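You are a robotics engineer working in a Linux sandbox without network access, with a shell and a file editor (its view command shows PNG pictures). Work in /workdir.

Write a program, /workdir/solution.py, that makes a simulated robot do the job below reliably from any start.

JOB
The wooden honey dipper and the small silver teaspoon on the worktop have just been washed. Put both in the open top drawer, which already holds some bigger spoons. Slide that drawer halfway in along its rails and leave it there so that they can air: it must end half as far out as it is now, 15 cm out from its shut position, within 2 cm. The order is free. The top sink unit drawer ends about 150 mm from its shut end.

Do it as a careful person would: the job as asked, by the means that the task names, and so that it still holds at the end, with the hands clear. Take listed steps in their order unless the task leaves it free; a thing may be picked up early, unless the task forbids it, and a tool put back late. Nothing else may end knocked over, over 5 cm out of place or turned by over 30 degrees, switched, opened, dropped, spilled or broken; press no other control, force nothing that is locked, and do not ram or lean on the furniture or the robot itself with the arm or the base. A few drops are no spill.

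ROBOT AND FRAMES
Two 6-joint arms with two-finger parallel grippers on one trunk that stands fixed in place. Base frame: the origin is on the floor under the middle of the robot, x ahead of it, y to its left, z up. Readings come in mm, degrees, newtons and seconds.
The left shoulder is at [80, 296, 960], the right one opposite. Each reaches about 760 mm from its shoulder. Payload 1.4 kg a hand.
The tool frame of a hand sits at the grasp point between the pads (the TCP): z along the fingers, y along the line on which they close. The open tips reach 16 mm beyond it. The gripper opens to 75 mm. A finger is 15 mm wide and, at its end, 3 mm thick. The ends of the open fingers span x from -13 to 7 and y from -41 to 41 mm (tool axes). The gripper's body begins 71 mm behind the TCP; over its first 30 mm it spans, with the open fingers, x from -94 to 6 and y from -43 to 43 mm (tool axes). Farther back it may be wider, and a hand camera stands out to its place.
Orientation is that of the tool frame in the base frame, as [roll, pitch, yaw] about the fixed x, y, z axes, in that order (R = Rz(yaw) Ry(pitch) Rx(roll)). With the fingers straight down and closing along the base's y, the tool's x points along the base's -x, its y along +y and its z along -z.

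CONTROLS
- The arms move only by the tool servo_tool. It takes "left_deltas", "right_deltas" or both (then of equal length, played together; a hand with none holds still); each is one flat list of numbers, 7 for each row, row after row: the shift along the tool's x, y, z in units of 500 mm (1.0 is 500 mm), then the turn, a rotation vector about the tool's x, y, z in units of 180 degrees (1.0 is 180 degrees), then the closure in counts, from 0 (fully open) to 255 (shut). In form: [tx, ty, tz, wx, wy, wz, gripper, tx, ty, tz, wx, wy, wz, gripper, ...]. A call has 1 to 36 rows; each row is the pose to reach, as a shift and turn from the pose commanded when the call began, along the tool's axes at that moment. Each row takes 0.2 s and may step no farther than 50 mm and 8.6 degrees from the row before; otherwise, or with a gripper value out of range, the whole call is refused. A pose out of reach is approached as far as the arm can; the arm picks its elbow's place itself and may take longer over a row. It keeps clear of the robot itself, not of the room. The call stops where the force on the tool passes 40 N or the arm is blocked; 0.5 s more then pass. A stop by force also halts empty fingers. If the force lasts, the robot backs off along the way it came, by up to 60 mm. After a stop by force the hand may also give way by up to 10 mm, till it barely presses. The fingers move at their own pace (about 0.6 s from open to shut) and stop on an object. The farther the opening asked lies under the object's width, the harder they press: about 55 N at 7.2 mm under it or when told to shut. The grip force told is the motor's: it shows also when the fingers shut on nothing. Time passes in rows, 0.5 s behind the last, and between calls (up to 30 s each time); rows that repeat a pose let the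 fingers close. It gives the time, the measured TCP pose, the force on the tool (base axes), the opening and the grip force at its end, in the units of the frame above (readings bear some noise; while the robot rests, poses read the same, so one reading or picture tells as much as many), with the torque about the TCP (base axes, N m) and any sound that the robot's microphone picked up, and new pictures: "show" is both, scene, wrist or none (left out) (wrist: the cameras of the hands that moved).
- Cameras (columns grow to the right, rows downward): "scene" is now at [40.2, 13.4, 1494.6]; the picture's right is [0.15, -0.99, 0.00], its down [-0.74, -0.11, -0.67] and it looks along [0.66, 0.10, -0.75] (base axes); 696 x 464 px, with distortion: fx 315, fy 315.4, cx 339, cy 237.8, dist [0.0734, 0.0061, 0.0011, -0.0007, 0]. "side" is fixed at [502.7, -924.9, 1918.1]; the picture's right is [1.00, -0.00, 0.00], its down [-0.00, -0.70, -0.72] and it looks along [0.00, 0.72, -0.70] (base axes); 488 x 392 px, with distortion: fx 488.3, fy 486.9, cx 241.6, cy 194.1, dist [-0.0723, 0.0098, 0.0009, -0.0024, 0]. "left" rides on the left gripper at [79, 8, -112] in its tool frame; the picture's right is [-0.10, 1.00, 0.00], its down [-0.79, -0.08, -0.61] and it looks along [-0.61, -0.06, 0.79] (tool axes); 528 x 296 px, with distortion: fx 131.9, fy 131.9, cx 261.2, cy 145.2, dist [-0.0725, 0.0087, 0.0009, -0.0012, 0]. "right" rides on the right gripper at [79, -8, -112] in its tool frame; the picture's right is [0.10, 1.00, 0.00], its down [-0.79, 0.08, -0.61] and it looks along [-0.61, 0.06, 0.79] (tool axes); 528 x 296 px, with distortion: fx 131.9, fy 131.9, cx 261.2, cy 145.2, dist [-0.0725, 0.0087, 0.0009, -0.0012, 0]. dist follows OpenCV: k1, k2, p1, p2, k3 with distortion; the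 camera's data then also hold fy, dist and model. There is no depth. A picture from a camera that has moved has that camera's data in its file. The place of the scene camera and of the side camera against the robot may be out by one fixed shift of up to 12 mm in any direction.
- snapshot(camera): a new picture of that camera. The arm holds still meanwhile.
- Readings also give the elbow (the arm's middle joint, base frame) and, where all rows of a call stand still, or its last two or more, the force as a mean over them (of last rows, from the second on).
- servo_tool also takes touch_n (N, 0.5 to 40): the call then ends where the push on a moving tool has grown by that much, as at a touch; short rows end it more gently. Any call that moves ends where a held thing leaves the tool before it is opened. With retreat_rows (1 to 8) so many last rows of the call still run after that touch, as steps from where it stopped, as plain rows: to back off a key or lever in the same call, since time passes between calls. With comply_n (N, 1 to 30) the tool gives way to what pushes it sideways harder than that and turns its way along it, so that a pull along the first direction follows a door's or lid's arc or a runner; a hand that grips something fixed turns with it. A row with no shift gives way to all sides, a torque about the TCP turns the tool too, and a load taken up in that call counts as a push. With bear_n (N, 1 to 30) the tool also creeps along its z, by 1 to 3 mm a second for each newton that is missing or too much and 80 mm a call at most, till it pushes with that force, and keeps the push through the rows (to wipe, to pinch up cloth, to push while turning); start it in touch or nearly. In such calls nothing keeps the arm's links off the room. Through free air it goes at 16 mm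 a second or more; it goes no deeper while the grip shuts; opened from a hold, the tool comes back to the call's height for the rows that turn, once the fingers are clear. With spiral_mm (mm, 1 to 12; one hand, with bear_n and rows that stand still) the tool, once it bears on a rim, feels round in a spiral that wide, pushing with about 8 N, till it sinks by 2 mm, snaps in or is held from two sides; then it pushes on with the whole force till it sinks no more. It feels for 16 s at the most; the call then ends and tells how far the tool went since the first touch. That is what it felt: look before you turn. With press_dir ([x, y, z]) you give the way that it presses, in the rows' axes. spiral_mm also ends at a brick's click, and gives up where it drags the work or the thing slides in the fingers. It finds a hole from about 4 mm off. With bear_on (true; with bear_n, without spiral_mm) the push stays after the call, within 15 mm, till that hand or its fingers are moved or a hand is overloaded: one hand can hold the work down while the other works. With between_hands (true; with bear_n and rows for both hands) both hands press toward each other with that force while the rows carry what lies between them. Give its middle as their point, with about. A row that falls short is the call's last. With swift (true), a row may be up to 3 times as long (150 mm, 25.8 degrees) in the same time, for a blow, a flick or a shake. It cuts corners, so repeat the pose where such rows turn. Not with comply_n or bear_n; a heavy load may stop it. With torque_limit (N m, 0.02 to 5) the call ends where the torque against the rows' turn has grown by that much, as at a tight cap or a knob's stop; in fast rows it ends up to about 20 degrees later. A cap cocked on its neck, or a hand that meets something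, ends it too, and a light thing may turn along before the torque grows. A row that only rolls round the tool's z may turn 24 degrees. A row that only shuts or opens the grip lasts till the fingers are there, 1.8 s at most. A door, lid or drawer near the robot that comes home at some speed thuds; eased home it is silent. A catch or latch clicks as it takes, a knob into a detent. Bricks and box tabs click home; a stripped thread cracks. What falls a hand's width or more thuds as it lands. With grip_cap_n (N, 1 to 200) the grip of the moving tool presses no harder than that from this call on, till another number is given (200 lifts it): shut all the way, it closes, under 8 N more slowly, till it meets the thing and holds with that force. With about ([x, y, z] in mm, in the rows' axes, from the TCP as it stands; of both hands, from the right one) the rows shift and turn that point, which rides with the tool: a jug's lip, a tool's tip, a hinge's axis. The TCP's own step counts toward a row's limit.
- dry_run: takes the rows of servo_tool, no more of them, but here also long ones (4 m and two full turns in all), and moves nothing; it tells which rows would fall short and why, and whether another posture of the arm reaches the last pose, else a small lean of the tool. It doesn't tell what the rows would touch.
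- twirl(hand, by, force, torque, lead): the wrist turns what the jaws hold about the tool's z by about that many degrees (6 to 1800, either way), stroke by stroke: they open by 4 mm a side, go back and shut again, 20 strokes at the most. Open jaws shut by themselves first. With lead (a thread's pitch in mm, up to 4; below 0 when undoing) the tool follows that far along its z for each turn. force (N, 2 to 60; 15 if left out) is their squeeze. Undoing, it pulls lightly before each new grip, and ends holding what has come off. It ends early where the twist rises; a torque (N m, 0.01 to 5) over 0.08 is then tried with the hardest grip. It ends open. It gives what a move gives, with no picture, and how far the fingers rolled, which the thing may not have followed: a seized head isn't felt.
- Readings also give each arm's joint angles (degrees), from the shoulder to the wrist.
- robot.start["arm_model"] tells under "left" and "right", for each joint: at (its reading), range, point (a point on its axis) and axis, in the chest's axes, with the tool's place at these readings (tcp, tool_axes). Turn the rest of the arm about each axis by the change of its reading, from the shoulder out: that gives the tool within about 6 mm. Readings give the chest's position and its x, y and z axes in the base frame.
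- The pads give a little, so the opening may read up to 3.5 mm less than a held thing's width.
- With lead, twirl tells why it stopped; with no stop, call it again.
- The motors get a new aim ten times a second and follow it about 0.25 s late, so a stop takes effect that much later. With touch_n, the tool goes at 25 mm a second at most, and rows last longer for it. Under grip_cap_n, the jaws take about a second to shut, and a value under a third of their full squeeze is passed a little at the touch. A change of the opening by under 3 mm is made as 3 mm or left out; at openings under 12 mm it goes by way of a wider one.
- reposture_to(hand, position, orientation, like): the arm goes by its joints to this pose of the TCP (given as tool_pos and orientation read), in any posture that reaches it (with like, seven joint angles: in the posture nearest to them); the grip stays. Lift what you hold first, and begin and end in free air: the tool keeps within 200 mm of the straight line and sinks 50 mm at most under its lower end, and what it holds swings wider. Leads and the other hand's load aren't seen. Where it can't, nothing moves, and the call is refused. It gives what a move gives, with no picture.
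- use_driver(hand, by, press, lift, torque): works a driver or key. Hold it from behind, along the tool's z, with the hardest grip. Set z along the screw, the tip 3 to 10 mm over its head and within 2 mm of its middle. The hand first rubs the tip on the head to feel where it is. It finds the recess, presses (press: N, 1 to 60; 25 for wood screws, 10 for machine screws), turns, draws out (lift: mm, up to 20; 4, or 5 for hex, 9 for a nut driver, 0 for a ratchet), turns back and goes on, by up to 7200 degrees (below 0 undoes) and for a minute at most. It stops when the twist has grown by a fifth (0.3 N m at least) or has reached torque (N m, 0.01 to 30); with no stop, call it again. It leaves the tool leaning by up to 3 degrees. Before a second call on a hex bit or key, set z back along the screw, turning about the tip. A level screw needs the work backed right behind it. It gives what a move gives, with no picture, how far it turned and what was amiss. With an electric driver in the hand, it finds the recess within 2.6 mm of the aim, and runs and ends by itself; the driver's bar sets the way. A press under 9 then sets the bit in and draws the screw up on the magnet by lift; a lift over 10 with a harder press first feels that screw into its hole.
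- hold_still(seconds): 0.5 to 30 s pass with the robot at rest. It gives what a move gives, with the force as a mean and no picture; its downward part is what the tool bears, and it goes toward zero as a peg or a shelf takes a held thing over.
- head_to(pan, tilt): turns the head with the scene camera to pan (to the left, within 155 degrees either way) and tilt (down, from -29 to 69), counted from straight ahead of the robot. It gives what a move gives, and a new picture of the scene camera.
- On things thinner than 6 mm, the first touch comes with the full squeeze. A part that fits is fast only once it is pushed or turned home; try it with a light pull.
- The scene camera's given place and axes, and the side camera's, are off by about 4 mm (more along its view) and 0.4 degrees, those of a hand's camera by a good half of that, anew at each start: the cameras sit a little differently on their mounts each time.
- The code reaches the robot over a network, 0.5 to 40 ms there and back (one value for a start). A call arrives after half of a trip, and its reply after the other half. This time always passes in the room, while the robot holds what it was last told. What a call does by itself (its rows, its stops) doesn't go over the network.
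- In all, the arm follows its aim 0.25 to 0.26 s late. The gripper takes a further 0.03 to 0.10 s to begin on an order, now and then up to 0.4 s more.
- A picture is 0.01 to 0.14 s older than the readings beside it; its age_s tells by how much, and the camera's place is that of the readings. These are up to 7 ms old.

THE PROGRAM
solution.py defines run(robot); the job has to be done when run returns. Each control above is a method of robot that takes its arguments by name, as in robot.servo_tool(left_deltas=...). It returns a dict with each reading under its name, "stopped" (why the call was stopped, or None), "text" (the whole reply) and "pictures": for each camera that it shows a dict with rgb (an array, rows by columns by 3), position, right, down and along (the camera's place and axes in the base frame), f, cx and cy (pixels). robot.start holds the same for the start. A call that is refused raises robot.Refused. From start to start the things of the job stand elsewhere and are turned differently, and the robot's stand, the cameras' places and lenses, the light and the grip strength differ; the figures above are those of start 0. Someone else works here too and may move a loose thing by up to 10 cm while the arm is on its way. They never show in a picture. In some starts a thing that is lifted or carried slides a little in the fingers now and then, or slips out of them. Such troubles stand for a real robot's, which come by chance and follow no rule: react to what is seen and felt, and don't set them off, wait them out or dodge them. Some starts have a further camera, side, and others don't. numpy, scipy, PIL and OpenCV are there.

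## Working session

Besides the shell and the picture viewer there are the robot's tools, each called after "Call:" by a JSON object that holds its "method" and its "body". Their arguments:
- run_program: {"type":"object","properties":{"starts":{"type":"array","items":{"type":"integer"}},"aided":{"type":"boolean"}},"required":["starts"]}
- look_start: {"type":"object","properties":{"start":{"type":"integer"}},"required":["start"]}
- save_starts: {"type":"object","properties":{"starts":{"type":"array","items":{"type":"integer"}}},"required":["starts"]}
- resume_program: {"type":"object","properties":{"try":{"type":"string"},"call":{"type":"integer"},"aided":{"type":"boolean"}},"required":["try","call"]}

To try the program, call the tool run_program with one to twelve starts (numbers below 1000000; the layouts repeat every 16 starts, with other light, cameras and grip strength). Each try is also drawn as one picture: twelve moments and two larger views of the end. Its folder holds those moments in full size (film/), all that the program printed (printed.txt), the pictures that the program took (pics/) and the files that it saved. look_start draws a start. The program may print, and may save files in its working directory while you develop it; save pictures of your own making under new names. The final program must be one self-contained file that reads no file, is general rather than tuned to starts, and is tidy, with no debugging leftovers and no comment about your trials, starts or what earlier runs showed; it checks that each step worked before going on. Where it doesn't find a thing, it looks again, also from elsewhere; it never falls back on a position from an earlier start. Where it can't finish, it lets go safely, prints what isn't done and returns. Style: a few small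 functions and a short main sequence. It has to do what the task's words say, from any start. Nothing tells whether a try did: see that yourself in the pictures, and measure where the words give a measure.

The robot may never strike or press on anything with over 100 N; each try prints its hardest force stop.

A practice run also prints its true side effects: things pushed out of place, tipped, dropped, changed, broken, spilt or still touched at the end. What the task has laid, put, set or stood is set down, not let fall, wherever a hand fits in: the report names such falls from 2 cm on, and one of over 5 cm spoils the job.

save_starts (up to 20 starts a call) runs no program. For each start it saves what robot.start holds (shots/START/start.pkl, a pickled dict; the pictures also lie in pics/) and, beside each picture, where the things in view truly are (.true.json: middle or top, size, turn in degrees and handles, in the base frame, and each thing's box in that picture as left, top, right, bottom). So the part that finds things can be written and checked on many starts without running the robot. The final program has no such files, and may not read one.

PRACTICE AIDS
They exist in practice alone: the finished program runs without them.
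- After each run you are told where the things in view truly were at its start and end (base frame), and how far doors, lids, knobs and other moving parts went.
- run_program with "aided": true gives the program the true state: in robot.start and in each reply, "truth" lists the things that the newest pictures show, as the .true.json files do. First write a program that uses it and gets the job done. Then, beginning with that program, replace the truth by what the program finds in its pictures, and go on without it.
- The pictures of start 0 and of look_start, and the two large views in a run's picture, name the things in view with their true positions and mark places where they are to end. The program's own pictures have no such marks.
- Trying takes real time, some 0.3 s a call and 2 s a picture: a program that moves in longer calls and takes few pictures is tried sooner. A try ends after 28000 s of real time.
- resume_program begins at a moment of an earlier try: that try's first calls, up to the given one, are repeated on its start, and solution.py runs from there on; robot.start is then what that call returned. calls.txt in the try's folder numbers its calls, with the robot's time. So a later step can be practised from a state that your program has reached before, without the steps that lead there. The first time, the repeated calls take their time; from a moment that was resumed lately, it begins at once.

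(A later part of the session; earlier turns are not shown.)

Call:
{"method": "run_program", "body": {"starts": [0,1,2,6,7,9], "aided": true}}

```text
start 0: the program ran to its end; ended at 158 s after 75 calls; force stops 0; side effects: none; picture: runs/008_start0/film.png
truly, at the start (base frame, mm): honey dipper middle [616.0, 77.0, 922.0], turned 139.0 degrees; top sink unit drawer inside top [756.0, -62.0, 768.0], turned -45.0 degrees; teaspoon middle [511.0, 252.0, 917.0], turned 95.0 degrees; top sink unit drawer middle [709.0, -109.0, 787.0], slid to 300.0 (shut 0.0, open 475.0); spoon middle [537.0, 0.0, 776.0], turned 48.0 degrees; spoon middle [587.0, -35.0, 776.0], turned 43.0 degrees
truly, at the end (base frame, mm): honey dipper middle [705.0, -9.0, 779.0], turned 75.0 degrees; teaspoon middle [634.0, 62.0, 773.0], turned -138.0 degrees; top sink unit drawer middle [814.0, -5.0, 787.0], slid to 152.5 (shut 0.0, open 475.0); tap spout middle [566.0, 778.0, 1182.0], turned to 0.0 degrees (shut 0.0, open 60.0); washing-up liquid middle [839.0, 542.0, 1019.0], turned -45.0 degrees; cap of the washing-up liquid middle [839.0, 542.0, 1126.0], turned -45.0 degrees; tap lever middle [663.0, 791.0, 982.0], turned to 0.0 degrees (shut 0.0, open 40.0); spray bottle trigger middle [870.0, 455.0, 1135.0], turned to -0.0 degrees (shut 0.0, open 20.0); spray bottle middle [896.0, 430.0, 1045.0], turned -45.0 degrees
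truly, parts that move: top sink unit drawer slides from 0 (shut) to 475 (open) mm: 300 at the start, 152.5 to 300 on the way, 152.5 at the end; second sink unit drawer slides from 0 (shut) to 475 (open) mm: 0 at the start, 0 to 0 on the way, 0 at the end; spray bottle trigger turns from 0 (shut) to 20 (open) degrees: -0 at the start, -0 to -0 on the way, -0 at the end; tap spout turns from 0 (shut) to 60 (open) degrees: 0 at the start, 0 to 0 on the way, 0 at the end; tap lever turns from 0 (shut) to 40 (open) degrees: 0 at the start, 0 to 0 on the way, 0 at the end
out 151.71493715839893

start 1: the program ran to its end; ended at 92 s after 43 calls; force stops 6, the hardest at 44 N; side effects: none; picture: runs/008_start1/film.png
truly, at the start (base frame, mm): honey dipper middle [641.0, 187.0, 922.0], turned 115.0 degrees; top sink unit drawer inside top [756.0, -62.0, 768.0], turned -45.0 degrees; teaspoon middle [598.0, 334.0, 917.0], turned 139.0 degrees; top sink unit drawer middle [709.0, -109.0, 787.0], slid to 300.0 (shut 0.0, open 475.0); spoon middle [537.0, 0.0, 776.0], turned 48.0 degrees; spoon middle [587.0, -35.0, 776.0], turned 43.0 degrees
truly, at the end (base frame, mm): honey dipper middle [800.0, 97.0, 919.0], turned 105.0 degrees; top sink unit drawer inside top [756.0, -62.0, 768.0], turned -45.0 degrees; teaspoon middle [598.0, 334.0, 917.0], turned 139.0 degrees; top sink unit drawer middle [709.0, -109.0, 787.0], slid to 300.0 (shut 0.0, open 475.0); spoon middle [587.0, -35.0, 776.0], turned 43.0 degrees; spoon middle [537.0, 0.0, 776.0], turned 48.0 degrees; bar spoon middle [792.0, -170.0, 771.0], turned 44.0 degrees; used mug middle [922.0, -119.0, 957.0], turned 45.0 degrees; measuring cup middle [983.0, -106.0, 793.0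], turned 50.0 degrees; second sink unit drawer middle [921.0, 103.0, 641.0], slid to 0.0 (shut 0.0, open 475.0)
truly, parts that move: top sink unit drawer slides from 0 (shut) to 475 (open) mm: 300 at the start, 300 to 300 on the way, 300 at the end; spray bottle trigger turns from 0 (shut) to 20 (open) degrees: -0 at the start, -0 to -0 on the way, -0 at the end; tap spout turns from 0 (shut) to 60 (open) degrees: 0 at the start, 0 to 0 on the way, 0 at the end; tap lever turns from 0 (shut) to 40 (open) degrees: 0 at the start, 0 to 0 on the way, 0 at the end; second sink unit drawer slides from 0 (shut) to 475 (open) mm: 0 at the start, 0 to 0 on the way, 0 at the end
Traceback (most recent call last):
  File "solution.py", line 1102, in run
    _run(Spy(robot))
    ~~~~^^^^^^^^^^^^
  File "solution.py", line 1078, in run
    job.stow(kind)
    ~~~~~~~~^^^^^^
  File "solution.py", line 1037, in stow
    raise Trouble(f"the {kind.name} can't be brought into the drawer")
<run_path>.Trouble: the honey dipper can't be brought into the drawer

start 2: the program ran to its end; ended at 177 s after 92 calls; force stops 0; side effects: none; picture: runs/008_start2/film.png
truly, at the start (base frame, mm): honey dipper middle [662.0, 105.0, 922.0], turned 123.0 degrees; top sink unit drawer inside top [756.0, -62.0, 768.0], turned -45.0 degrees; teaspoon middle [626.0, 262.0, 917.0], turned -23.0 degrees; top sink unit drawer middle [709.0, -109.0, 787.0], slid to 300.0 (shut 0.0, open 475.0); spoon middle [537.0, 0.0, 776.0], turned 48.0 degrees; spoon middle [587.0, -35.0, 776.0], turned 43.0 degrees
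truly, at the end (base frame, mm): honey dipper middle [613.0, -114.0, 779.0], turned 76.0 degrees; top sink unit drawer inside top [756.0, -62.0, 768.0], turned -45.0 degrees; teaspoon middle [580.0, -136.0, 776.0], turned -105.0 degrees; top sink unit drawer middle [709.0, -109.0, 787.0], slid to 300.0 (shut 0.0, open 475.0); spray bottle middle [893.0, 490.0, 1045.0], turned -45.0 degrees; spray bottle trigger middle [868.0, 516.0, 1135.0], turned to -0.0 degrees (shut 0.0, open 20.0); washing-up liquid middle [837.0, 603.0, 1019.0], turned -45.0 degrees; spoon middle [537.0, 0.0, 776.0], turned 48.0 degrees; cap of the washing-up liquid middle [837.0, 603.0, 1126.0], turned -45.0 degrees; spoon middle [587.0, -35.0, 776.0], turned 43.0 degrees
truly, parts that move: top sink unit drawer slides from 0 (shut) to 475 (open) mm: 300 at the start, 300 to 300 on the way, 300 at the end; second sink unit drawer slides from 0 (shut) to 475 (open) mm: 0 at the start, 0 to 0 on the way, 0 at the end; spray bottle trigger turns from 0 (shut) to 20 (open) degrees: -0 at the start, -0 to -0 on the way, -0 at the end; tap spout turns from 0 (shut) to 60 (open) degrees: 0 at the start, 0 to 0 on the way, 0 at the end; tap lever turns from 0 (shut) to 40 (open) degrees: 0 at the start, 0 to 0 on the way, 0 at the end
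 last):
  File "solution.py", line 1102, in run
    _run(Spy(robot))
    ~~~~^^^^^^^^^^^^
  File "solution.py", line 1078, in run
    job.stow(kind)
    ~~~~~~~~^^^^^^
  File "solution.py", line 1026, in stow
    thing = self.things[kind] = self.things[kind] or self.search(kind)
                                                     ~~~~~~~~~~~^^^^^^
  File "solution.py", line 936, in search
    raise Trouble(f'the {kind.name} is not to be seen')
<run_path>.Trouble: the teaspoon is not to be seen

start 6: the program ran to its end; ended at 151 s after 71 calls; force stops 0; side effects: none; picture: runs/008_start6/film.png
truly, at the start (base frame, mm): honey dipper middle [618.0, 130.0, 922.0], turned 20.0 degrees; top sink unit drawer inside top [756.0, -62.0, 768.0], turned -45.0 degrees; teaspoon middle [576.0, 325.0, 917.0], turned -94.0 degrees; top sink unit drawer middle [709.0, -109.0, 787.0], slid to 300.0 (shut 0.0, open 475.0); spoon middle [537.0, 0.0, 776.0], turned 48.0 degrees; spoon middle [587.0, -35.0, 776.0], turned 43.0 degrees
truly, at the end (base frame, mm): honey dipper middle [595.0, -134.0, 779.0], turned -100.0 degrees; top sink unit drawer inside top [756.0, -62.0, 768.0], turned -45.0 degrees; teaspoon middle [544.0, -48.0, 775.0], turned -134.0 degrees; top sink unit drawer middle [709.0, -109.0, 787.0], slid to 300.0 (shut 0.0, open 475.0); spoon middle [537.0, 0.0, 776.0], turned 48.0 degrees; spoon middle [587.0, -36.0, 776.0], turned 43.0 degrees
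truly, parts that move: top sink unit drawer slides from 0 (shut) to 475 (open) mm: 300 at the start, 300 to 300 on the way, 300 at the end; second sink unit drawer slides from 0 (shut) to 475 (open) mm: 0 at the start, 0 to 0 on the way, 0 at the end; spray bottle trigger turns from 0 (shut) to 20 (open) degrees: -0 at the start, -0 to -0 on the way, -0 at the end; tap spout turns from 0 (shut) to 60 (open) degrees: 0 at the start, 0 to 0 on the way, 0 at the end; tap lever turns from 0 (shut) to 40 (open) degrees: 0 at the start, 0 to 0 on the way, 0 at the end
 last):
  File "solution.py", line 1102, in run
    _run(Spy(robot))
    ~~~~^^^^^^^^^^^^
  File "solution.py", line 1078, in run
    job.stow(kind)
    ~~~~~~~~^^^^^^
  File "solution.py", line 1026, in stow
    thing = self.things[kind] = self.things[kind] or self.search(kind)
                                                     ~~~~~~~~~~~^^^^^^
  File "solution.py", line 936, in search
    raise Trouble(f'the {kind.name} is not to be seen')
<run_path>.Trouble: the teaspoon is not to be seen

start 7: the program ran to its end; ended at 190 s after 98 calls; force stops 5, the hardest at 40 N; side effects: none; picture: runs/008_start7/film.png
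truly, at the start (base frame, mm): honey dipper middle [701.0, 132.0, 922.0], turned -142.0 degrees; top sink unit drawer inside top [756.0, -62.0, 768.0], turned -45.0 degrees; teaspoon middle [559.0, 237.0, 917.0], turned -32.0 degrees; top sink unit drawer middle [709.0, -109.0, 787.0], slid to 300.0 (shut 0.0, open 475.0); spoon middle [537.0, 0.0, 776.0], turned 48.0 degrees; spoon middle [587.0, -35.0, 776.0], turned 43.0 degrees
truly, at the end (base frame, mm): honey dipper middle [773.0, -24.0, 779.0], turned 93.0 degrees; teaspoon middle [709.0, -34.0, 775.0], turned -106.0 degrees; top sink unit drawer middle [813.0, -5.0, 787.0], slid to 152.8 (shut 0.0, open 475.0); tap spout middle [566.0, 778.0, 1182.0], turned to 0.0 degrees (shut 0.0, open 60.0); tap lever middle [663.0, 791.0, 982.0], turned to 0.0 degrees (shut 0.0, open 40.0)
truly, parts that move: top sink unit drawer slides from 0 (shut) to 475 (open) mm: 300 at the start, 152.8 to 300 on the way, 152.8 at the end; second sink unit drawer slides from 0 (shut) to 475 (open) mm: 0 at the start, 0 to 0 on the way, 0 at the end; tap spout turns from 0 (shut) to 60 (open) degrees: 0 at the start, 0 to 0 on the way, 0 at the end; tap lever turns from 0 (shut) to 40 (open) degrees: 0 at the start, 0 to 0 on the way, 0 at the end; third sink unit drawer slides from 0 (shut) to 475 (open) mm: 0 at the start, 0 to 0 on the way, 0 at the end; spray bottle trigger turns from 0 (shut) to 20 (open) degrees: -0 at the start, -0 to -0 on the way, -0 at the end
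out 153.73867617019468

start 9: the program ran to its end; ended at 123 s after 57 calls; force stops 0; side effects: none; picture: runs/008_start9/film.png
truly, at the start (base frame, mm): honey dipper middle [703.0, 204.0, 922.0], turned -139.0 degrees; top sink unit drawer inside top [756.0, -62.0, 768.0], turned -45.0 degrees; teaspoon middle [501.0, 243.0, 917.0], turned 139.0 degrees; top sink unit drawer middle [709.0, -109.0, 787.0], slid to 300.0 (shut 0.0, open 475.0); spoon middle [537.0, 0.0, 776.0], turned 48.0 degrees; spoon middle [587.0, -35.0, 776.0], turned 43.0 degrees
truly, at the end (base frame, mm): honey dipper middle [693.0, 1.0, 775.0], turned 67.0 degrees; teaspoon middle [651.0, 65.0, 776.0], turned 53.0 degrees; top sink unit drawer middle [814.0, -4.0, 787.0], slid to 151.6 (shut 0.0, open 475.0); tap spout middle [566.0, 778.0, 1182.0], turned to 0.0 degrees (shut 0.0, open 60.0); tap lever middle [663.0, 791.0, 982.0], turned to 0.0 degrees (shut 0.0, open 40.0)
truly, parts that move: top sink unit drawer slides from 0 (shut) to 475 (open) mm: 300 at the start, 151.6 to 300 on the way, 151.6 at the end; spray bottle trigger turns from 0 (shut) to 20 (open) degrees: -0 at the start, -0 to -0 on the way, -0 at the end; second sink unit drawer slides from 0 (shut) to 475 (open) mm: 0 at the start, 0 to 0 on the way, 0 at the end; tap spout turns from 0 (shut) to 60 (open) degrees: 0 at the start, 0 to 0 on the way, 0 at the end; tap lever turns from 0 (shut) to 40 (open) degrees: 0 at the start, 0 to 0 on the way, 0 at the end
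out 150.9065923910129
```

```bash
cd /workdir; cat > dev/nt.sh <<'E'
# compact notes
sed -e 's/stopped in row/row/; s/(the readings are from after the stop); the commanded pose is now the measured one//; s/the force on the tool passed its limit at/force/; s/[()]//g; s/  */ /g' /workdir/runs/$1/notes.txt | grep -E "^\[" | grep -vE "${2:-learn|unit|STOP}" | cut -c1-170
E
sh dev/nt.sh 008_start1; echo; sh dev/nt.sh 008_start7 'learn|unit|STOP|lower (30|15|7)'
```

```text
[5] spot honey dipper 910.0 [1.19, [-256.9, 403.8], 160.0, 0.98, [-259.4, 405. ], 332.0]
[5] spot teaspoon 910.0 [0.84, [-390.7, 476.7], 184.75, 0.84, [-390.4, 477. ], 184.5]
[11] grip honey dipper [-256.9 403.8 910. ] 160.0 18.7 {'s': 10.0, 'way': -1, 'skew': 10.0, 'pitch': 40.0, 'roll': 10.0}
[13] spot honey dipper 910.0 [0.44, [-169.6, 406.2], 159.25, 0.09, [-325. , 294.4], 174.75]
[13] spot honey dipper 767.0 []
[13] MISHAP the honey dipper is no longer where it was seen
[16] spot honey dipper 910.0 [1.14, [-158.6, 403.3], 156.75, 0.94, [-161. , 403.9], 328.0]
[16] grip honey dipper [-158.6 403.3 910. ] 156.75 45.5 {'s': 52.0, 'way': -1, 'skew': 10.0, 'pitch': 45.0, 'roll': 20.0}
[18] spot honey dipper 910.0 [1.08, [-165.6, 404.8], 156.75, 0.51, [-181.1, 411.4], 334.5]
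[18] seen [-165.6 404.8 910. ] 156.75
[19] lower 30 [-4. -6.3 19.3]
[20] lower 15 [-3.3 -3.2 20.6]
[21] lower 7 [-0.7 0.2 14.2]
[22] lower 2 [-0.2 -0.2 7.6]
[23] lower -3 [0.3 1.1 6.8]
[24] width 22.7
[25] width 22.7
[25] lay 12.4 -24.0, 190.0, 135.0 [ 29.6 74.9 48.3 3.2 66.5 -61.8]
[26] MISHAP the left arm was stopped row 6 left hand: the held thing left the tool; the commanded pose is now the measured one
[26] lay 12.4 -24.0, 190.0, 135.0 [ 29.6 74.9 48.3 3.2 66.5 -61.8]
[27] width 0.0
[27] MISHAP the honey dipper is not in the hand
[30] MISHAP the left arm was stopped row 8 left hand: the arm was blocked hand on something outside; the commanded pose is now the measured one
[32] MISHAP the left arm was stopped row 6 left hand: force 40 N 
[34] MISHAP the left arm was stopped row 6 left hand: force 40 N 
[36] MISHAP the left arm was stopped row 6 left hand: force 40 N 
[38] MISHAP the left arm was stopped row 6 left hand: force 40 N 
[40] MISHAP the left arm was stopped row 5 left hand: force 44 N 
[42] MISHAP the left arm was stopped row 6 left hand: force 44 N 
[43] Traceback most recent call last:

[5] spot honey dipper 910.0 [1.13, [-176.4, 406.2], 263.25, 0.73, [-178.1, 396.1], 86.0]
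[5] spot teaspoon 910.0 [0.8, [-350.6, 379.9], 12.75, 0.35, [-360.9, 376.5], 206.0]
[11] grip honey dipper [-176.4 406.2 910. ] 263.25 41.5 {'s': 52.0, 'way': -1, 'skew': -20.0, 'pitch': 45.0, 'roll': -15.0}
[13] spot honey dipper 910.0 [1.07, [-179.2, 398.9], 262.75, 0.5, [-181.2, 387.6], 86.75]
[13] seen [-179.2 398.9 910. ] 262.75
[17] width 0.0
[17] MISHAP the honey dipper is not in the hand
[22] spot honey dipper 910.0 [1.15, [-173. , 415.8], 265.25, 0.76, [-174. , 406.3], 88.75]
[22] grip honey dipper [-173. 415.8 910. ] 265.25 45.5 {'s': 52.0, 'way': -1, 'skew': -20.0, 'pitch': 45.0, 'roll': -20.0}
[24] spot honey dipper 910.0 [1.11, [-174.5, 413.6], 265.25, 0.6, [-176.8, 396.8], 88.75]
[24] seen [-174.5 413.6 910. ] 265.25
[28] lower 2 [-0.9 -1. 3.4]
[29] lower -3 [1.6 0.3 3.8]
[30] lower -8 [2.8 1.8 2.4]
[31] width 22.8
[32] width 22.8
[32] lay 13.2 -24.0, 190.0, 135.0 [ 29.9 77.1 43.1 8.9 68.1 -64.3]
[33] width 22.8
[37] lower 2 [1. 1.3 6.6]
[41] spot honey dipper 767.0 [0.38, [-80.8, 253.3], 326.0]
[42] MISHAP the left arm was stopped row 7 left hand: the arm was blocked hand on something outside; the commanded pose is now the measured one
[44] MISHAP the left arm was stopped row 6 left hand: force 40 N 
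[46] MISHAP the left arm was stopped row 5 left hand: force 40 N 
[48] MISHAP the left arm was stopped row 6 left hand: force 40 N 
[50] MISHAP the left arm was stopped row 6 left hand: force 40 N 
[52] MISHAP the left arm was stopped row 6 left hand: force 40 N 
[55] spot honey dipper 910.0 [0.06, [-355.6, 378.6], 14.0]
[55] spot honey dipper 767.0 [1.15, [-13. , 200.4], 140.0, 0.92, [-13.6, 201.2], 313.25]
[55] grip teaspoon [-350.6 379.9 910. ] 12.75 6.8 {'s': -5.0, 'way': 1, 'skew': 0.0, 'pitch': 35.0, 'roll': 0.0}
[57] spot teaspoon 910.0 [0.71, [-358.8, 380.4], 11.25, 0.71, [-353.4, 381.3], 10.75]
[57] seen [-358.8 380.4 910. ] 11.25
[61] lower 2 [0.1 1.2 2.2]
[62] lower -3 [ 0.9 0.7 -0.9]
[63] lower -8 [ 1.3 1.1 -3.9]
[64] width 0.0
[64] MISHAP the teaspoon is not in the hand
[69] spot teaspoon 910.0 [0.79, [-298.1, 415.1], 11.25, 0.41, [-294.4, 416.9], 200.0]
[69] grip teaspoon [-298.1 415.1 910. ] 11.25 6.8 {'s': -5.0, 'way': 1, 'skew': 0.0, 'pitch': 35.0, 'roll': 0.0}
[71] spot teaspoon 910.0 [0.92, [-304. , 415.5], 12.0, 0.58, [-296.9, 418.5], 196.0]
[71] seen [-304. 415.5 910. ] 12.0
[75] lower 2 [-0.8 -0.7 -1.4]
[76] lower -3 [-0.6 0.3 -3.9]
[77] lower -8 [ 2.2 2.8 -3.8]
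[78] width 5.9
[79] width 5.9
[79] lay 4.9 -60.0, 150.0, 300.0 [ 36.9 75.6 41.8 17.6 71.6 -71.5]
[80] width 5.9
[84] lower 2 [2.4 0.2 4.1]
[85] lower -3 [1.8 1.3 1.2]
[89] spot teaspoon 767.0 [0.61, [-57.7, 148. ], 302.0, 0.27, [-57.5, 151.8], 128.75]
[90] push [-141.5 16.1 829.5] [ 0. 0.9 -0.3] [ 5.9 27.2 145.6 -57.6 53.4 -15.7]
[93] slid 105.0188149508798 105.7829413512605
[95] slid 147.1394425689009 146.91471725599962
[98] slid 146.91471725599962 146.26132382980532
```

View /workdir/runs/008_start1/film.png

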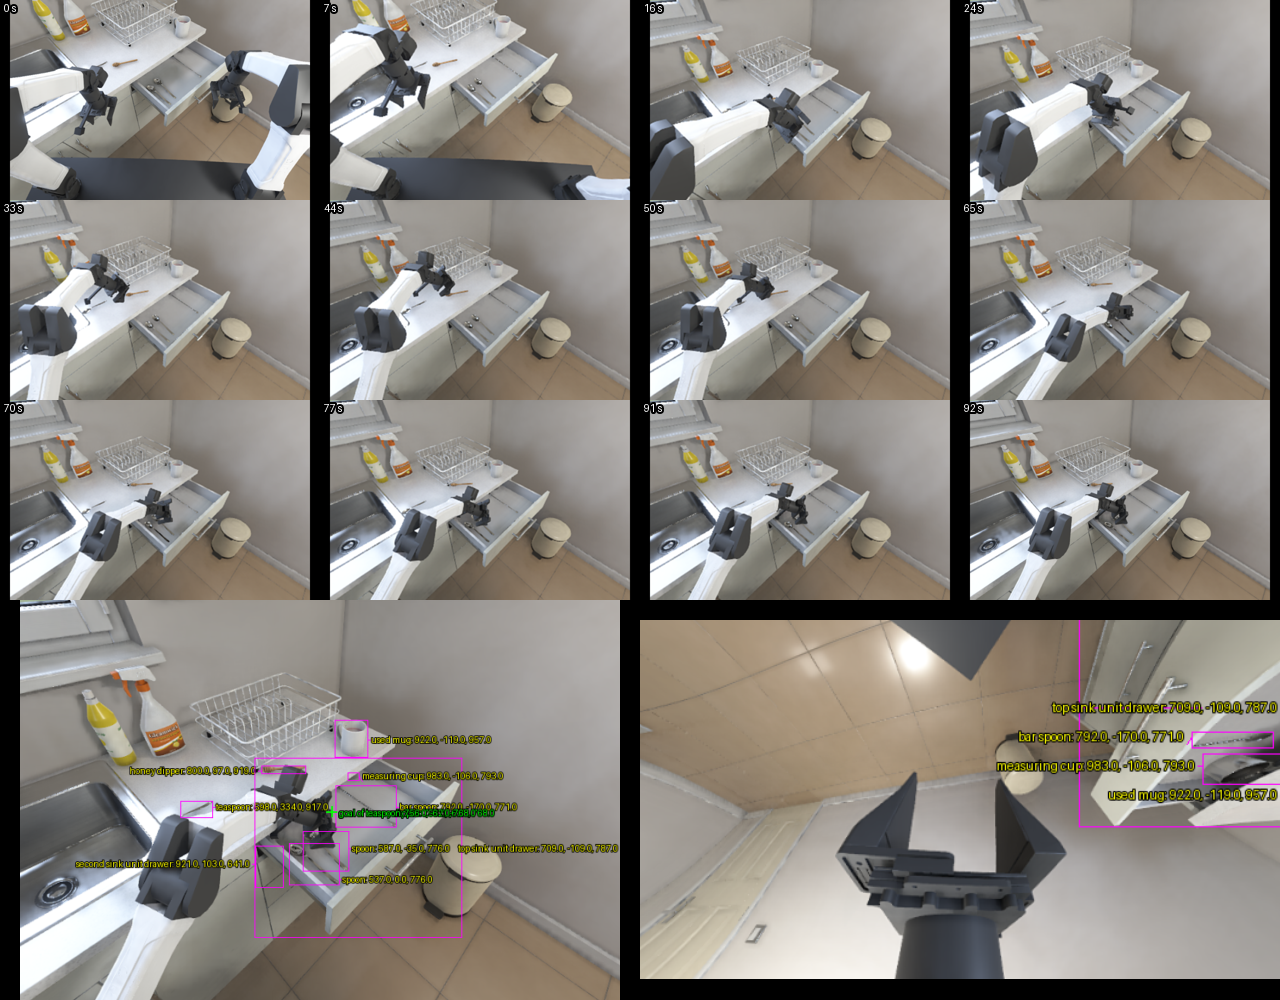

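```bash
cd /workdir && ls && ls dev && cat dev/p1.py
```

```text
dev
pics
runs
shots
solution.py
start0
view
bundle.py
cache
cache.py
cam.py
dbg.py
det2.py
edge.py
evd.py
evd2.py
g.json
g2.json
jfit.py
kin.py
lagv.py
lg.py
mk.sh
mods.py
mont.py
nt.sh
p1.py
p2.py
p3.py
p4.py
tab.py
tpl.py
tr.py
util.py
vis.py
x1.py
x2.py
x3.py
xlib.py
zoom.py
"""Put the honey dipper and the teaspoon into the open drawer and slide the drawer halfway in.

Lengths are in mm and angles in degrees. The work is planned in the unit's frame: its origin is on the floor under
the handle of the drawer as it is found, u runs to the right along the worktop, v into the unit and z up.
"""
import itertools

import cv2
import numpy as np
from scipy.ndimage import distance_transform_edt, gaussian_filter1d
from scipy.spatial.transform import Rotation

# ---------------------------------------------------------------- the sink unit

TOP, UNDERSIDE, EDGE, RIGHT_END, BACK = 910., 880., 295.5, 321., 915.
FLOOR, WALL_TOP, INNER, OUTER = 767., 844.5, 256.5, 269.5
FACE, FACE_INNER, FACE_HALF, FACE_TOP, FACE_FOOT = 35., 53., 298.5, 876., 735.
FOUND_OUT, WANTED_OUT = 300., 150.
UP = np.array([0., 0., 1.])


def solids(slid):
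    """The worktop and the drawer, pushed in by `slid`, as boxes (lowest corner, highest corner)."""
    face, inner = FACE + slid, FACE_INNER + slid
    return np.array([[(-1500, EDGE, UNDERSIDE), (RIGHT_END, BACK, TOP)],
                     [(-FACE_HALF, face, FACE_FOOT), (FACE_HALF, inner, FACE_TOP)],
                     [(-OUTER, inner, 750), (-INNER, BACK, WALL_TOP)],
                     [(INNER, inner, 750), (OUTER, BACK, WALL_TOP)],
                     [(-OUTER, inner, 700), (OUTER, BACK, FLOOR)]])


def in_sight(eye, points, slid):
    """Which points are not hidden from the eye by the unit."""
    free = True
    with np.errstate(divide='ignore', invalid='ignore'):
        for low, high in solids(slid):
            a, b = (low + 1 - eye) / (points - eye), (high - 1 - eye) / (points - eye)
            enter, leave = np.minimum(a, b).max(-1), np.maximum(a, b).min(-1)
            free = free & ~((enter < leave) & (enter < 1) & (leave > 0))
    return free


def outline(slid):
    """The straight edges of the unit as (one end, other end, 1 if the edge slides with the drawer)."""
    face, inner = FACE + slid, FACE_INNER + slid
    edges = [((-900, EDGE, z), (RIGHT_END, EDGE, z), 0) for z in (TOP, UNDERSIDE)]
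    edges += [((RIGHT_END, EDGE, TOP), (RIGHT_END, 500, TOP), 0), ((INNER, inner, FLOOR), (INNER, 400, FLOOR), 0)]
    edges += [((u, inner, WALL_TOP), (u, 350, WALL_TOP), 0) for u in (-OUTER, -INNER, INNER, OUTER)]
    edges += [((-FACE_HALF, v, z), (FACE_HALF, v, z), 1) for v, z in ((face, FACE_TOP), (inner, FACE_TOP), (face, FACE_FOOT))]
    edges += [((u, face, FACE_FOOT), (u, face, FACE_TOP), 1) for u in (-FACE_HALF, FACE_HALF)]
    return [(np.array(a, float), np.array(b, float), slides) for a, b, slides in edges]


# ---------------------------------------------------------------- geometry and kinematics

def turn(rotvec):
    return Rotation.from_rotvec(rotvec, degrees=True).as_matrix()


def turn_between(a, b):
    """The rotation vector, in the outer frame's axes, that turns the axes a into the axes b."""
    return Rotation.from_matrix(b @ a.T).as_rotvec(degrees=True)


def tool_axes(heading, pitch, roll):
    """Fingers down with the camera behind them, seen along `heading`; pitch swings the tips ahead, roll aside."""
    angles = np.stack(np.broadcast_arrays(heading, roll, 180 - np.asarray(pitch)), -1)
    return Rotation.from_euler('ZXY', angles, degrees=True).as_matrix()


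def level(heading):
    a = np.radians(heading)
    return np.stack([np.cos(a), np.sin(a), np.zeros_like(a)], -1)


def bearing(v):
    return np.degrees(np.arctan2(v[..., 1], v[..., 0]))


def dot(a, b):
    return (a * b).sum(-1)


def grid(*ranges):
    return [g.ravel() for g in np.meshgrid(*ranges, indexing='ij')]


UPPER_ARM, FOREARM, FOREARM_RISE, WRIST_LINK, HAND_LENGTH, HAND_CRANK = 264., 245., 60., 74., 166.3, 44.
JOINT_LOW, JOINT_HIGH = np.array([-144, -80, 34, -83, 8, -113]), np.array([168, 112, 168, 83, 172, 113])


def forward(q, side):
    """The TCP, the tool's axes and the chain (shoulder, elbow, wrist, hand's root) in the base frame."""
    q = np.radians(q)[..., None]
    out = level(-side * np.degrees(q[..., 0, 0]))
    aside = np.cross(UP, out)

    def way(angle):
        return np.sin(angle) * out + np.cos(angle) * UP
    fore = q[..., 1, :] + q[..., 2, :]
    link, swing, spin = fore + q[..., 3, :], side * (q[..., 4, :] - np.pi / 2), -side * q[..., 5, :]
    shoulder = np.array([60., 300. * side, 960.]) + 20 * out
    elbow = shoulder + UPPER_ARM * way(q[..., 1, :])
    wrist = elbow + FOREARM * way(fore) + FOREARM_RISE * way(fore - np.pi / 2)
    root = wrist + WRIST_LINK * way(link)
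    z = np.cos(swing) * way(link) + np.sin(swing) * aside
    x = np.cos(spin) * way(link + np.pi / 2) + np.sin(spin) * np.cross(z, way(link + np.pi / 2))
    return root + HAND_LENGTH * z + HAND_CRANK * x, np.stack([x, np.cross(z, x), z], -1), np.stack([shoulder, elbow, wrist, root], -2)


def inverse(p, axes, side):
    """The joint angles for a pose in the base frame; NaN where the arm is too short."""
    x, z = axes[..., 0], axes[..., 2]
    root = p - HAND_LENGTH * z - HAND_CRANK * x - np.array([60., 300. * side, 960.])
    out = level(bearing(root))
    link = np.arctan2(dot(z, out), z[..., 2]) % (2 * np.pi)
    r, h = dot(root, out) - 20 - WRIST_LINK * np.sin(link), root[..., 2] - WRIST_LINK * np.cos(link)
    fore = np.hypot(FOREARM, FOREARM_RISE)
    cos = (r * r + h * h - UPPER_ARM ** 2 - fore ** 2) / (2 * UPPER_ARM * fore)
    bend = np.arccos(np.where(np.abs(cos) <= 1, cos, np.nan))
    lean = np.arctan2(r, h) - np.arctan2(fore * np.sin(bend), UPPER_ARM + fore * np.cos(bend))
    elbow = bend + np.arctan2(FOREARM_RISE, FOREARM)
    swing = np.arcsin(np.clip(dot(z, np.cross(UP, out)), -1, 1))
    x0 = np.cos(link)[..., None] * out - np.sin(link)[..., None] * UP
    spin = np.arctan2(dot(x, np.cross(z, x0)), dot(x, x0))
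    return np.degrees(np.stack([-side * np.radians(bearing(root)), lean, elbow, link - lean - elbow,
                                np.pi / 2 + side * swing, -side * spin], -1))


def joint_margin(q):
    """How many degrees are left to the nearest joint's end; negative for a pose out of reach."""
    return np.nan_to_num(np.minimum(q - JOINT_LOW, JOINT_HIGH - q).min(-1), nan=-99)


# ---------------------------------------------------------------- pictures and the fit of the unit's edges

class View:
    """A picture with its camera's pose in the unit's frame; `blind` marks where the camera sees its own hand."""

    def __init__(self, picture, blind, place, axes, slid):
        self.picture, self.blind, self.place, self.axes, self.slid = picture, blind, place, axes, slid

    def moved(self, step):
        """The view after a step of the camera's place (3), its turn (3) and the drawer (1)."""
        return View(self.picture, self.blind, self.place + step[:3], turn(step[3:6]) @ self.axes, self.slid + step[6])

    def project(self, points):
        c = self.picture
        k1, k2, p1, p2, k3 = c.get('dist', np.zeros(5))
        ray = (points - self.place) @ self.axes
        depth = np.maximum(ray[..., 2], 0.3 * np.linalg.norm(ray, axis=-1))
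        x, y = ray[..., 0] / depth, ray[..., 1] / depth
        r = x * x + y * y
        gain = 1 + r * (k1 + r * (k2 + r * k3))
        pixels = np.stack([c['f'] * (x * gain + 2 * p1 * x * y + p2 * (r + 2 * x * x)) + c['cx'],
                           c.get('fy', c['f']) * (y * gain + p1 * (r + 2 * y * y) + 2 * p2 * x * y) + c['cy']], -1)
        return np.where((depth > ray[..., 2])[..., None], -99, pixels).astype(np.float32)

    def shows(self, points):
        return sample((~self.blind).astype(np.float32), self.project(points)) > 0.99

    def sees(self, points):
        """Which points lie in the picture and are hidden neither by the hand nor by the unit."""
        return self.shows(points) & in_sight(self.place, points, self.slid)


def log_colours(picture):
    return np.log(np.asarray(picture['rgb'], np.float32) + 20)


def sample(image, pixels, outside=0.):
    rows = np.ascontiguousarray(pixels.reshape(len(pixels), -1, 2), np.float32)
    values = cv2.remap(image, rows, None, cv2.INTER_LINEAR, borderValue=(outside,) * 3)
    return values.reshape(pixels.shape[:-1] + image.shape[2:])


def edge_pieces(view, pixels_long=14):
    """The unit's edges that the view shows, cut into short pieces: starts, ends and whether they slide."""
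    pieces = []
    for a, b, slides in outline(view.slid):
        points = np.linspace(a, b, int(np.linalg.norm(b - a) / 2) + 2)
        pixels, first = view.project(points), None
        for i, seen in enumerate(view.sees(points)):
            if not seen or first is None:
                first = i if seen else None
            elif np.hypot(*(pixels[i] - pixels[first])) >= pixels_long:
                pieces.append((points[first], points[i], slides))
                first = i
    return [np.array(column) for column in zip(*pieces)]


def edge_candidates(view, starts, ends, reach):
    """For each piece its normal in the picture, and the offsets and weights of the clearest edges along it."""
    line = view.project(np.linspace(starts, ends, 12, axis=1))
    along = line[:, -1] - line[:, 0]
    normal = along[:, ::-1] * (-1, 1) / np.linalg.norm(along, axis=1, keepdims=True)
    offsets = np.arange(-reach, reach + 0.1, 0.5)
    image = np.where(view.blind[..., None], np.float32('nan'), log_colours(view.picture))
    strips = sample(image, line[:, None] + normal[:, None, None] * offsets[:, None, None], np.nan)
    slope = 2 * gaussian_filter1d(strips, 1.2, axis=1, order=1, truncate=3)
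    strength, scatter = np.sqrt((slope.mean(2) ** 2).mean(2)), slope.var(2).mean(2)
    before, here, after = strength[:, :-2], strength[:, 1:-1], strength[:, 2:]
    peak = (here > before) & (here >= after)
    weight = np.where(peak, here ** 2 / (here ** 2 + 0.012 ** 2 + 0.8 * scatter[:, 1:-1]), 0)
    where = offsets[1:-1] + np.where(peak, 0.25 * (before - after) / (before - 2 * here + after - 1e-9), 0)
    best = np.argsort(-weight, 1)[:, :6]
    return normal, np.take_along_axis(where, best, 1), np.take_along_axis(weight, best, 1)


def fit_edges(view, cov):
    """The step (see View.moved) that lays the unit's edges on the picture's, its covariance and each piece's fit."""
    step, stiffness = np.zeros(7), np.linalg.inv(cov)
    for reach, blurs in ((26, (2.5, 2, 2, 1.5, 1.5, 1, 1, .7)), (6, (1.2, 1, .7, .7, .5, .5)), (3, (.7, .5, .5, .5))):
        now = view.moved(step)
        pieces = edge_pieces(now)
        if not pieces:
            return np.zeros(7), cov, np.zeros(1)
        starts, ends, slides = pieces
        normal, where, weight = edge_candidates(now, starts, ends, reach)
        middle = (starts + ends) / 2
        jac = np.stack([dot(now.moved(d).project(middle + np.outer(slides, (0, d[6], 0))) - now.project(middle), normal)
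                        for d in 0.1 * np.eye(7)], 1) / 0.1
        tries = np.zeros((1, 7))
        if reach > 6:
            tries = np.random.default_rng(0).multivariate_normal(np.zeros(7), cov, 3000)
            rough = (weight * np.exp(-0.5 * ((where - (tries @ jac.T)[..., None]) / 2.5) ** 2)).max(2).sum(1)
            tries = tries[np.argsort(-rough)[:60]]
        for blur in blurs:
            miss = where - (tries @ jac.T)[..., None]
            match = weight * np.exp(-0.5 * (miss / blur) ** 2)
            pull = match / (match.sum(2, keepdims=True) + 0.3) / (3 * blur ** 2)
            info = (pull.sum(2)[:, None] * jac.T) @ jac + stiffness
            tries = tries + np.linalg.solve(info, ((pull * miss).sum(2) @ jac - (tries + step) @ stiffness)[..., None])[..., 0]
        best = np.argmax(match.max(2).sum(1) - 0.5 * dot((tries + step) @ stiffness, tries + step))
        step = step + tries[best]
    return step, np.linalg.inv(info[best]), match[best].max(1)


def camera_pose(picture):
    return np.array(picture['position'], float), np.array([picture[k] for k in ('right', 'down', 'along')], float).T


def guess_unit(picture, cell=8., count=6):
    """Likely places (x, y, heading) of the unit in the base frame, from a coarse search for its level edges."""
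    view = View(picture, np.zeros(picture['rgb'].shape[:2], bool), *camera_pose(picture), 0.)
    grey, pad = log_colours(picture).mean(2), 150
    x, y = np.meshgrid(*[np.arange(-900, 1500, cell / 2)] * 2)
    edges = [(a, b) for a, b, _ in outline(0) if a[2] == b[2]]
    fields = {}
    for z in {a[2] for a, _ in edges}:
        flat = sample(grey, view.project(np.dstack([x, y + (-300), np.full_like(x, z)])), np.nan)
        slope = np.nan_to_num(cv2.Sobel(flat, -1, 1, 0) + 1j * cv2.Sobel(flat, -1, 0, 1)) / 8
        field = slope ** 2 / (np.abs(slope) ** 2 + 0.015 ** 2)
        fields[z] = np.pad(cv2.GaussianBlur(np.dstack([field.real, field.imag]), (0, 0), 1.5)[::2, ::2], ((pad,) * 2,) * 2 + ((0, 0),))
    size, found = len(x) // 2, []
    for heading in np.arange(-180, 180, 2.):
        axes, score = turn(heading * UP), np.zeros((size, size), np.float32)
        for a, b in edges:
            way = np.radians(2 * bearing(axes @ (b - a)))
            response = fields[a[2]] @ -np.float32([np.cos(way), np.sin(way)])
            for i, j, _ in np.rint(np.linspace(a, b, int(np.linalg.norm(b - a) / 40)) @ axes.T / cell).astype(int) + pad:
                score += response[j:j + size, i:i + size]
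        j, i = np.unravel_index(score.argmax(), score.shape)
        found.append((score[j, i], x[2 * j, 2 * i], y[2 * j, 2 * i] - 300, heading))
    return [np.array(f[1:]) for f in sorted(found, reverse=True)[:count]]


class Belief:
    """A Kalman filter for what the readings don't tell: where the unit and its drawer are, how the cameras sit on
    their mounts, and how far the working arm's joints truly are from their readings."""
    UNIT, SLID, HEAD, JOINTS, SAG, MOUNT = slice(0, 3), 3, slice(4, 10), slice(10, 16), slice(16, 19), slice(19, 25)
    SPREAD = [15, 15, 1.5, 2] + [6, 6, 6, .4, .4, .4] + [1, 1, 1, 2, 2, 4] + [.5, .5, .5] + [1.5, 1.5, 1.5, .25, .25, .25]
    PICTURE_SPREAD = np.array([.8, .8, .8, .2, .2, .2, .1])

    def __init__(self, unit, side=1):
        self.x, self.cov, self.side = np.r_[unit, np.zeros(22)], np.diag(np.square(self.SPREAD)), side

    def copy(self, step=0.):
        other = Belief(self.x[self.UNIT], self.side)
        other.x, other.cov = self.x + step, self.cov.copy()
        return other

    def expect_slid(self, slid, spread=15.):
        """Forget where the drawer was: it is now pushed in by about that much."""
        self.cov[self.SLID], self.cov[:, self.SLID] = 0, 0
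        self.x[self.SLID], self.cov[self.SLID, self.SLID] = slid, spread ** 2

    def to_unit(self, p, axes=np.eye(3)):
        frame = turn(self.x[2] * UP)
        return (p - (self.x[0], self.x[1], 0)) @ frame, frame.T @ axes

    def to_base(self, p, axes=np.eye(3)):
        frame = turn(self.x[2] * UP)
        return p @ frame.T + (self.x[0], self.x[1], 0), frame @ axes

    def foot(self):
        """The point on the floor under the arm's shoulder."""
        return self.to_unit(np.array([60., 300. * self.side, 0.]))[0]

    def joint_errors(self, q):
        """Fixed offsets, and a sag of the three pitch joints that grows as their links lie flatter."""
        flat = np.sin(np.radians(np.cumsum(q[..., 1:4], -1)))
        return self.x[self.JOINTS] + np.pad(flat * self.x[self.SAG], [(0, 0)] * (q.ndim - 1) + [(1, 2)])

    def pose(self, q):
        """The true pose of the tool, in the unit's frame, at the joint readings q."""
        return self.to_unit(*forward(q + self.joint_errors(q), self.side)[:2])

    def chain(self, q):
        return self.to_unit(forward(q + self.joint_errors(q), self.side)[2])[0]

    def joints(self, p, axes):
        """The joint readings at which the tool truly has this pose."""
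        q = inverse(*self.to_base(p, axes), self.side)
        return q - self.joint_errors(q)

    def view(self, picture, hand=None):
        """The picture as a View; `hand` is the working hand's reading if that hand's camera took it."""
        place, axes = camera_pose(picture)
        blind = np.zeros(picture['rgb'].shape[:2], bool)
        if hand is None:
            error = self.x[self.HEAD]
            return View(picture, blind, *self.to_unit(place + error[:3], axes @ turn(error[3:])), self.x[self.SLID])
        error, (p, tool) = self.x[self.MOUNT], self.pose(hand.q)
        own = hand_view(picture, hand)
        return View(picture, own.blind, p + tool @ (own.place + error[:3]), tool @ own.axes @ turn(error[3:]), self.x[self.SLID])

    def learn(self, picture, hand=None):
        """Update from the unit's edges in the picture. Gives the fitted view and how well each piece fits."""
        view = self.view(picture, hand)
        others = [self.copy(0.1 * d).view(picture, hand) for d in np.eye(len(self.x))]
        jac = np.array([[*(o.place - view.place), *turn_between(view.axes, o.axes), o.slid - view.slid] for o in others]).T / 0.1
        before = jac @ self.cov @ jac.T + np.diag(self.PICTURE_SPREAD ** 2)
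        step, after, match = fit_edges(view, before)
        gain = self.cov @ jac.T @ np.linalg.inv(before)
        self.x, self.cov = self.x + gain @ step, self.cov + gain @ (after - before) @ gain.T
        return view.moved(step), match


def hand_view(picture, hand):
    """A hand camera's picture as a View in the tool's own frame, blind where it shows the hand."""
    place, axes = camera_pose(picture)
    view = View(picture, np.zeros(picture['rgb'].shape[:2], bool), (place - hand.p) @ hand.axes, hand.axes.T @ axes, 0.)
    finger = np.array([(7, -2, 18), (7, 6, 18), (-14, -2, 18), (-14, 6, 18), (0, -3, -64), (0, 33, -64), (-70, -3, -50), (-70, 33, -50)])
    parts = [(finger + (0, hand.width / 2, 0)) * (1, s, 1) for s in (-1, 1)]
    parts += [np.array(list(itertools.product(*spans)), float)
              for spans in (((-94, 8), (-50, 50), (-64, -101)), ((-60, -12), (-32, 32), (-101, -118)))]
    for part in parts:
        cv2.fillConvexPoly(view.blind.view(np.uint8), cv2.convexHull(np.rint(view.project(part)).astype(np.int32)), 1)
    return view


class Reading:
    """What the robot tells of one hand: joint angles, pose in the base frame, opening."""

    def __init__(self, reply, name):
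        self.q = np.array(reply[name + '_joint angles'], float)[[0, 1, 3, 4, 5, 6]]
        self.p = np.array(reply[name + '_tool_pos'], float)
        self.axes = Rotation.from_euler('xyz', reply[name + '_orientation'], degrees=True).as_matrix()
        self.width = reply[name + '_gripper_width']
```

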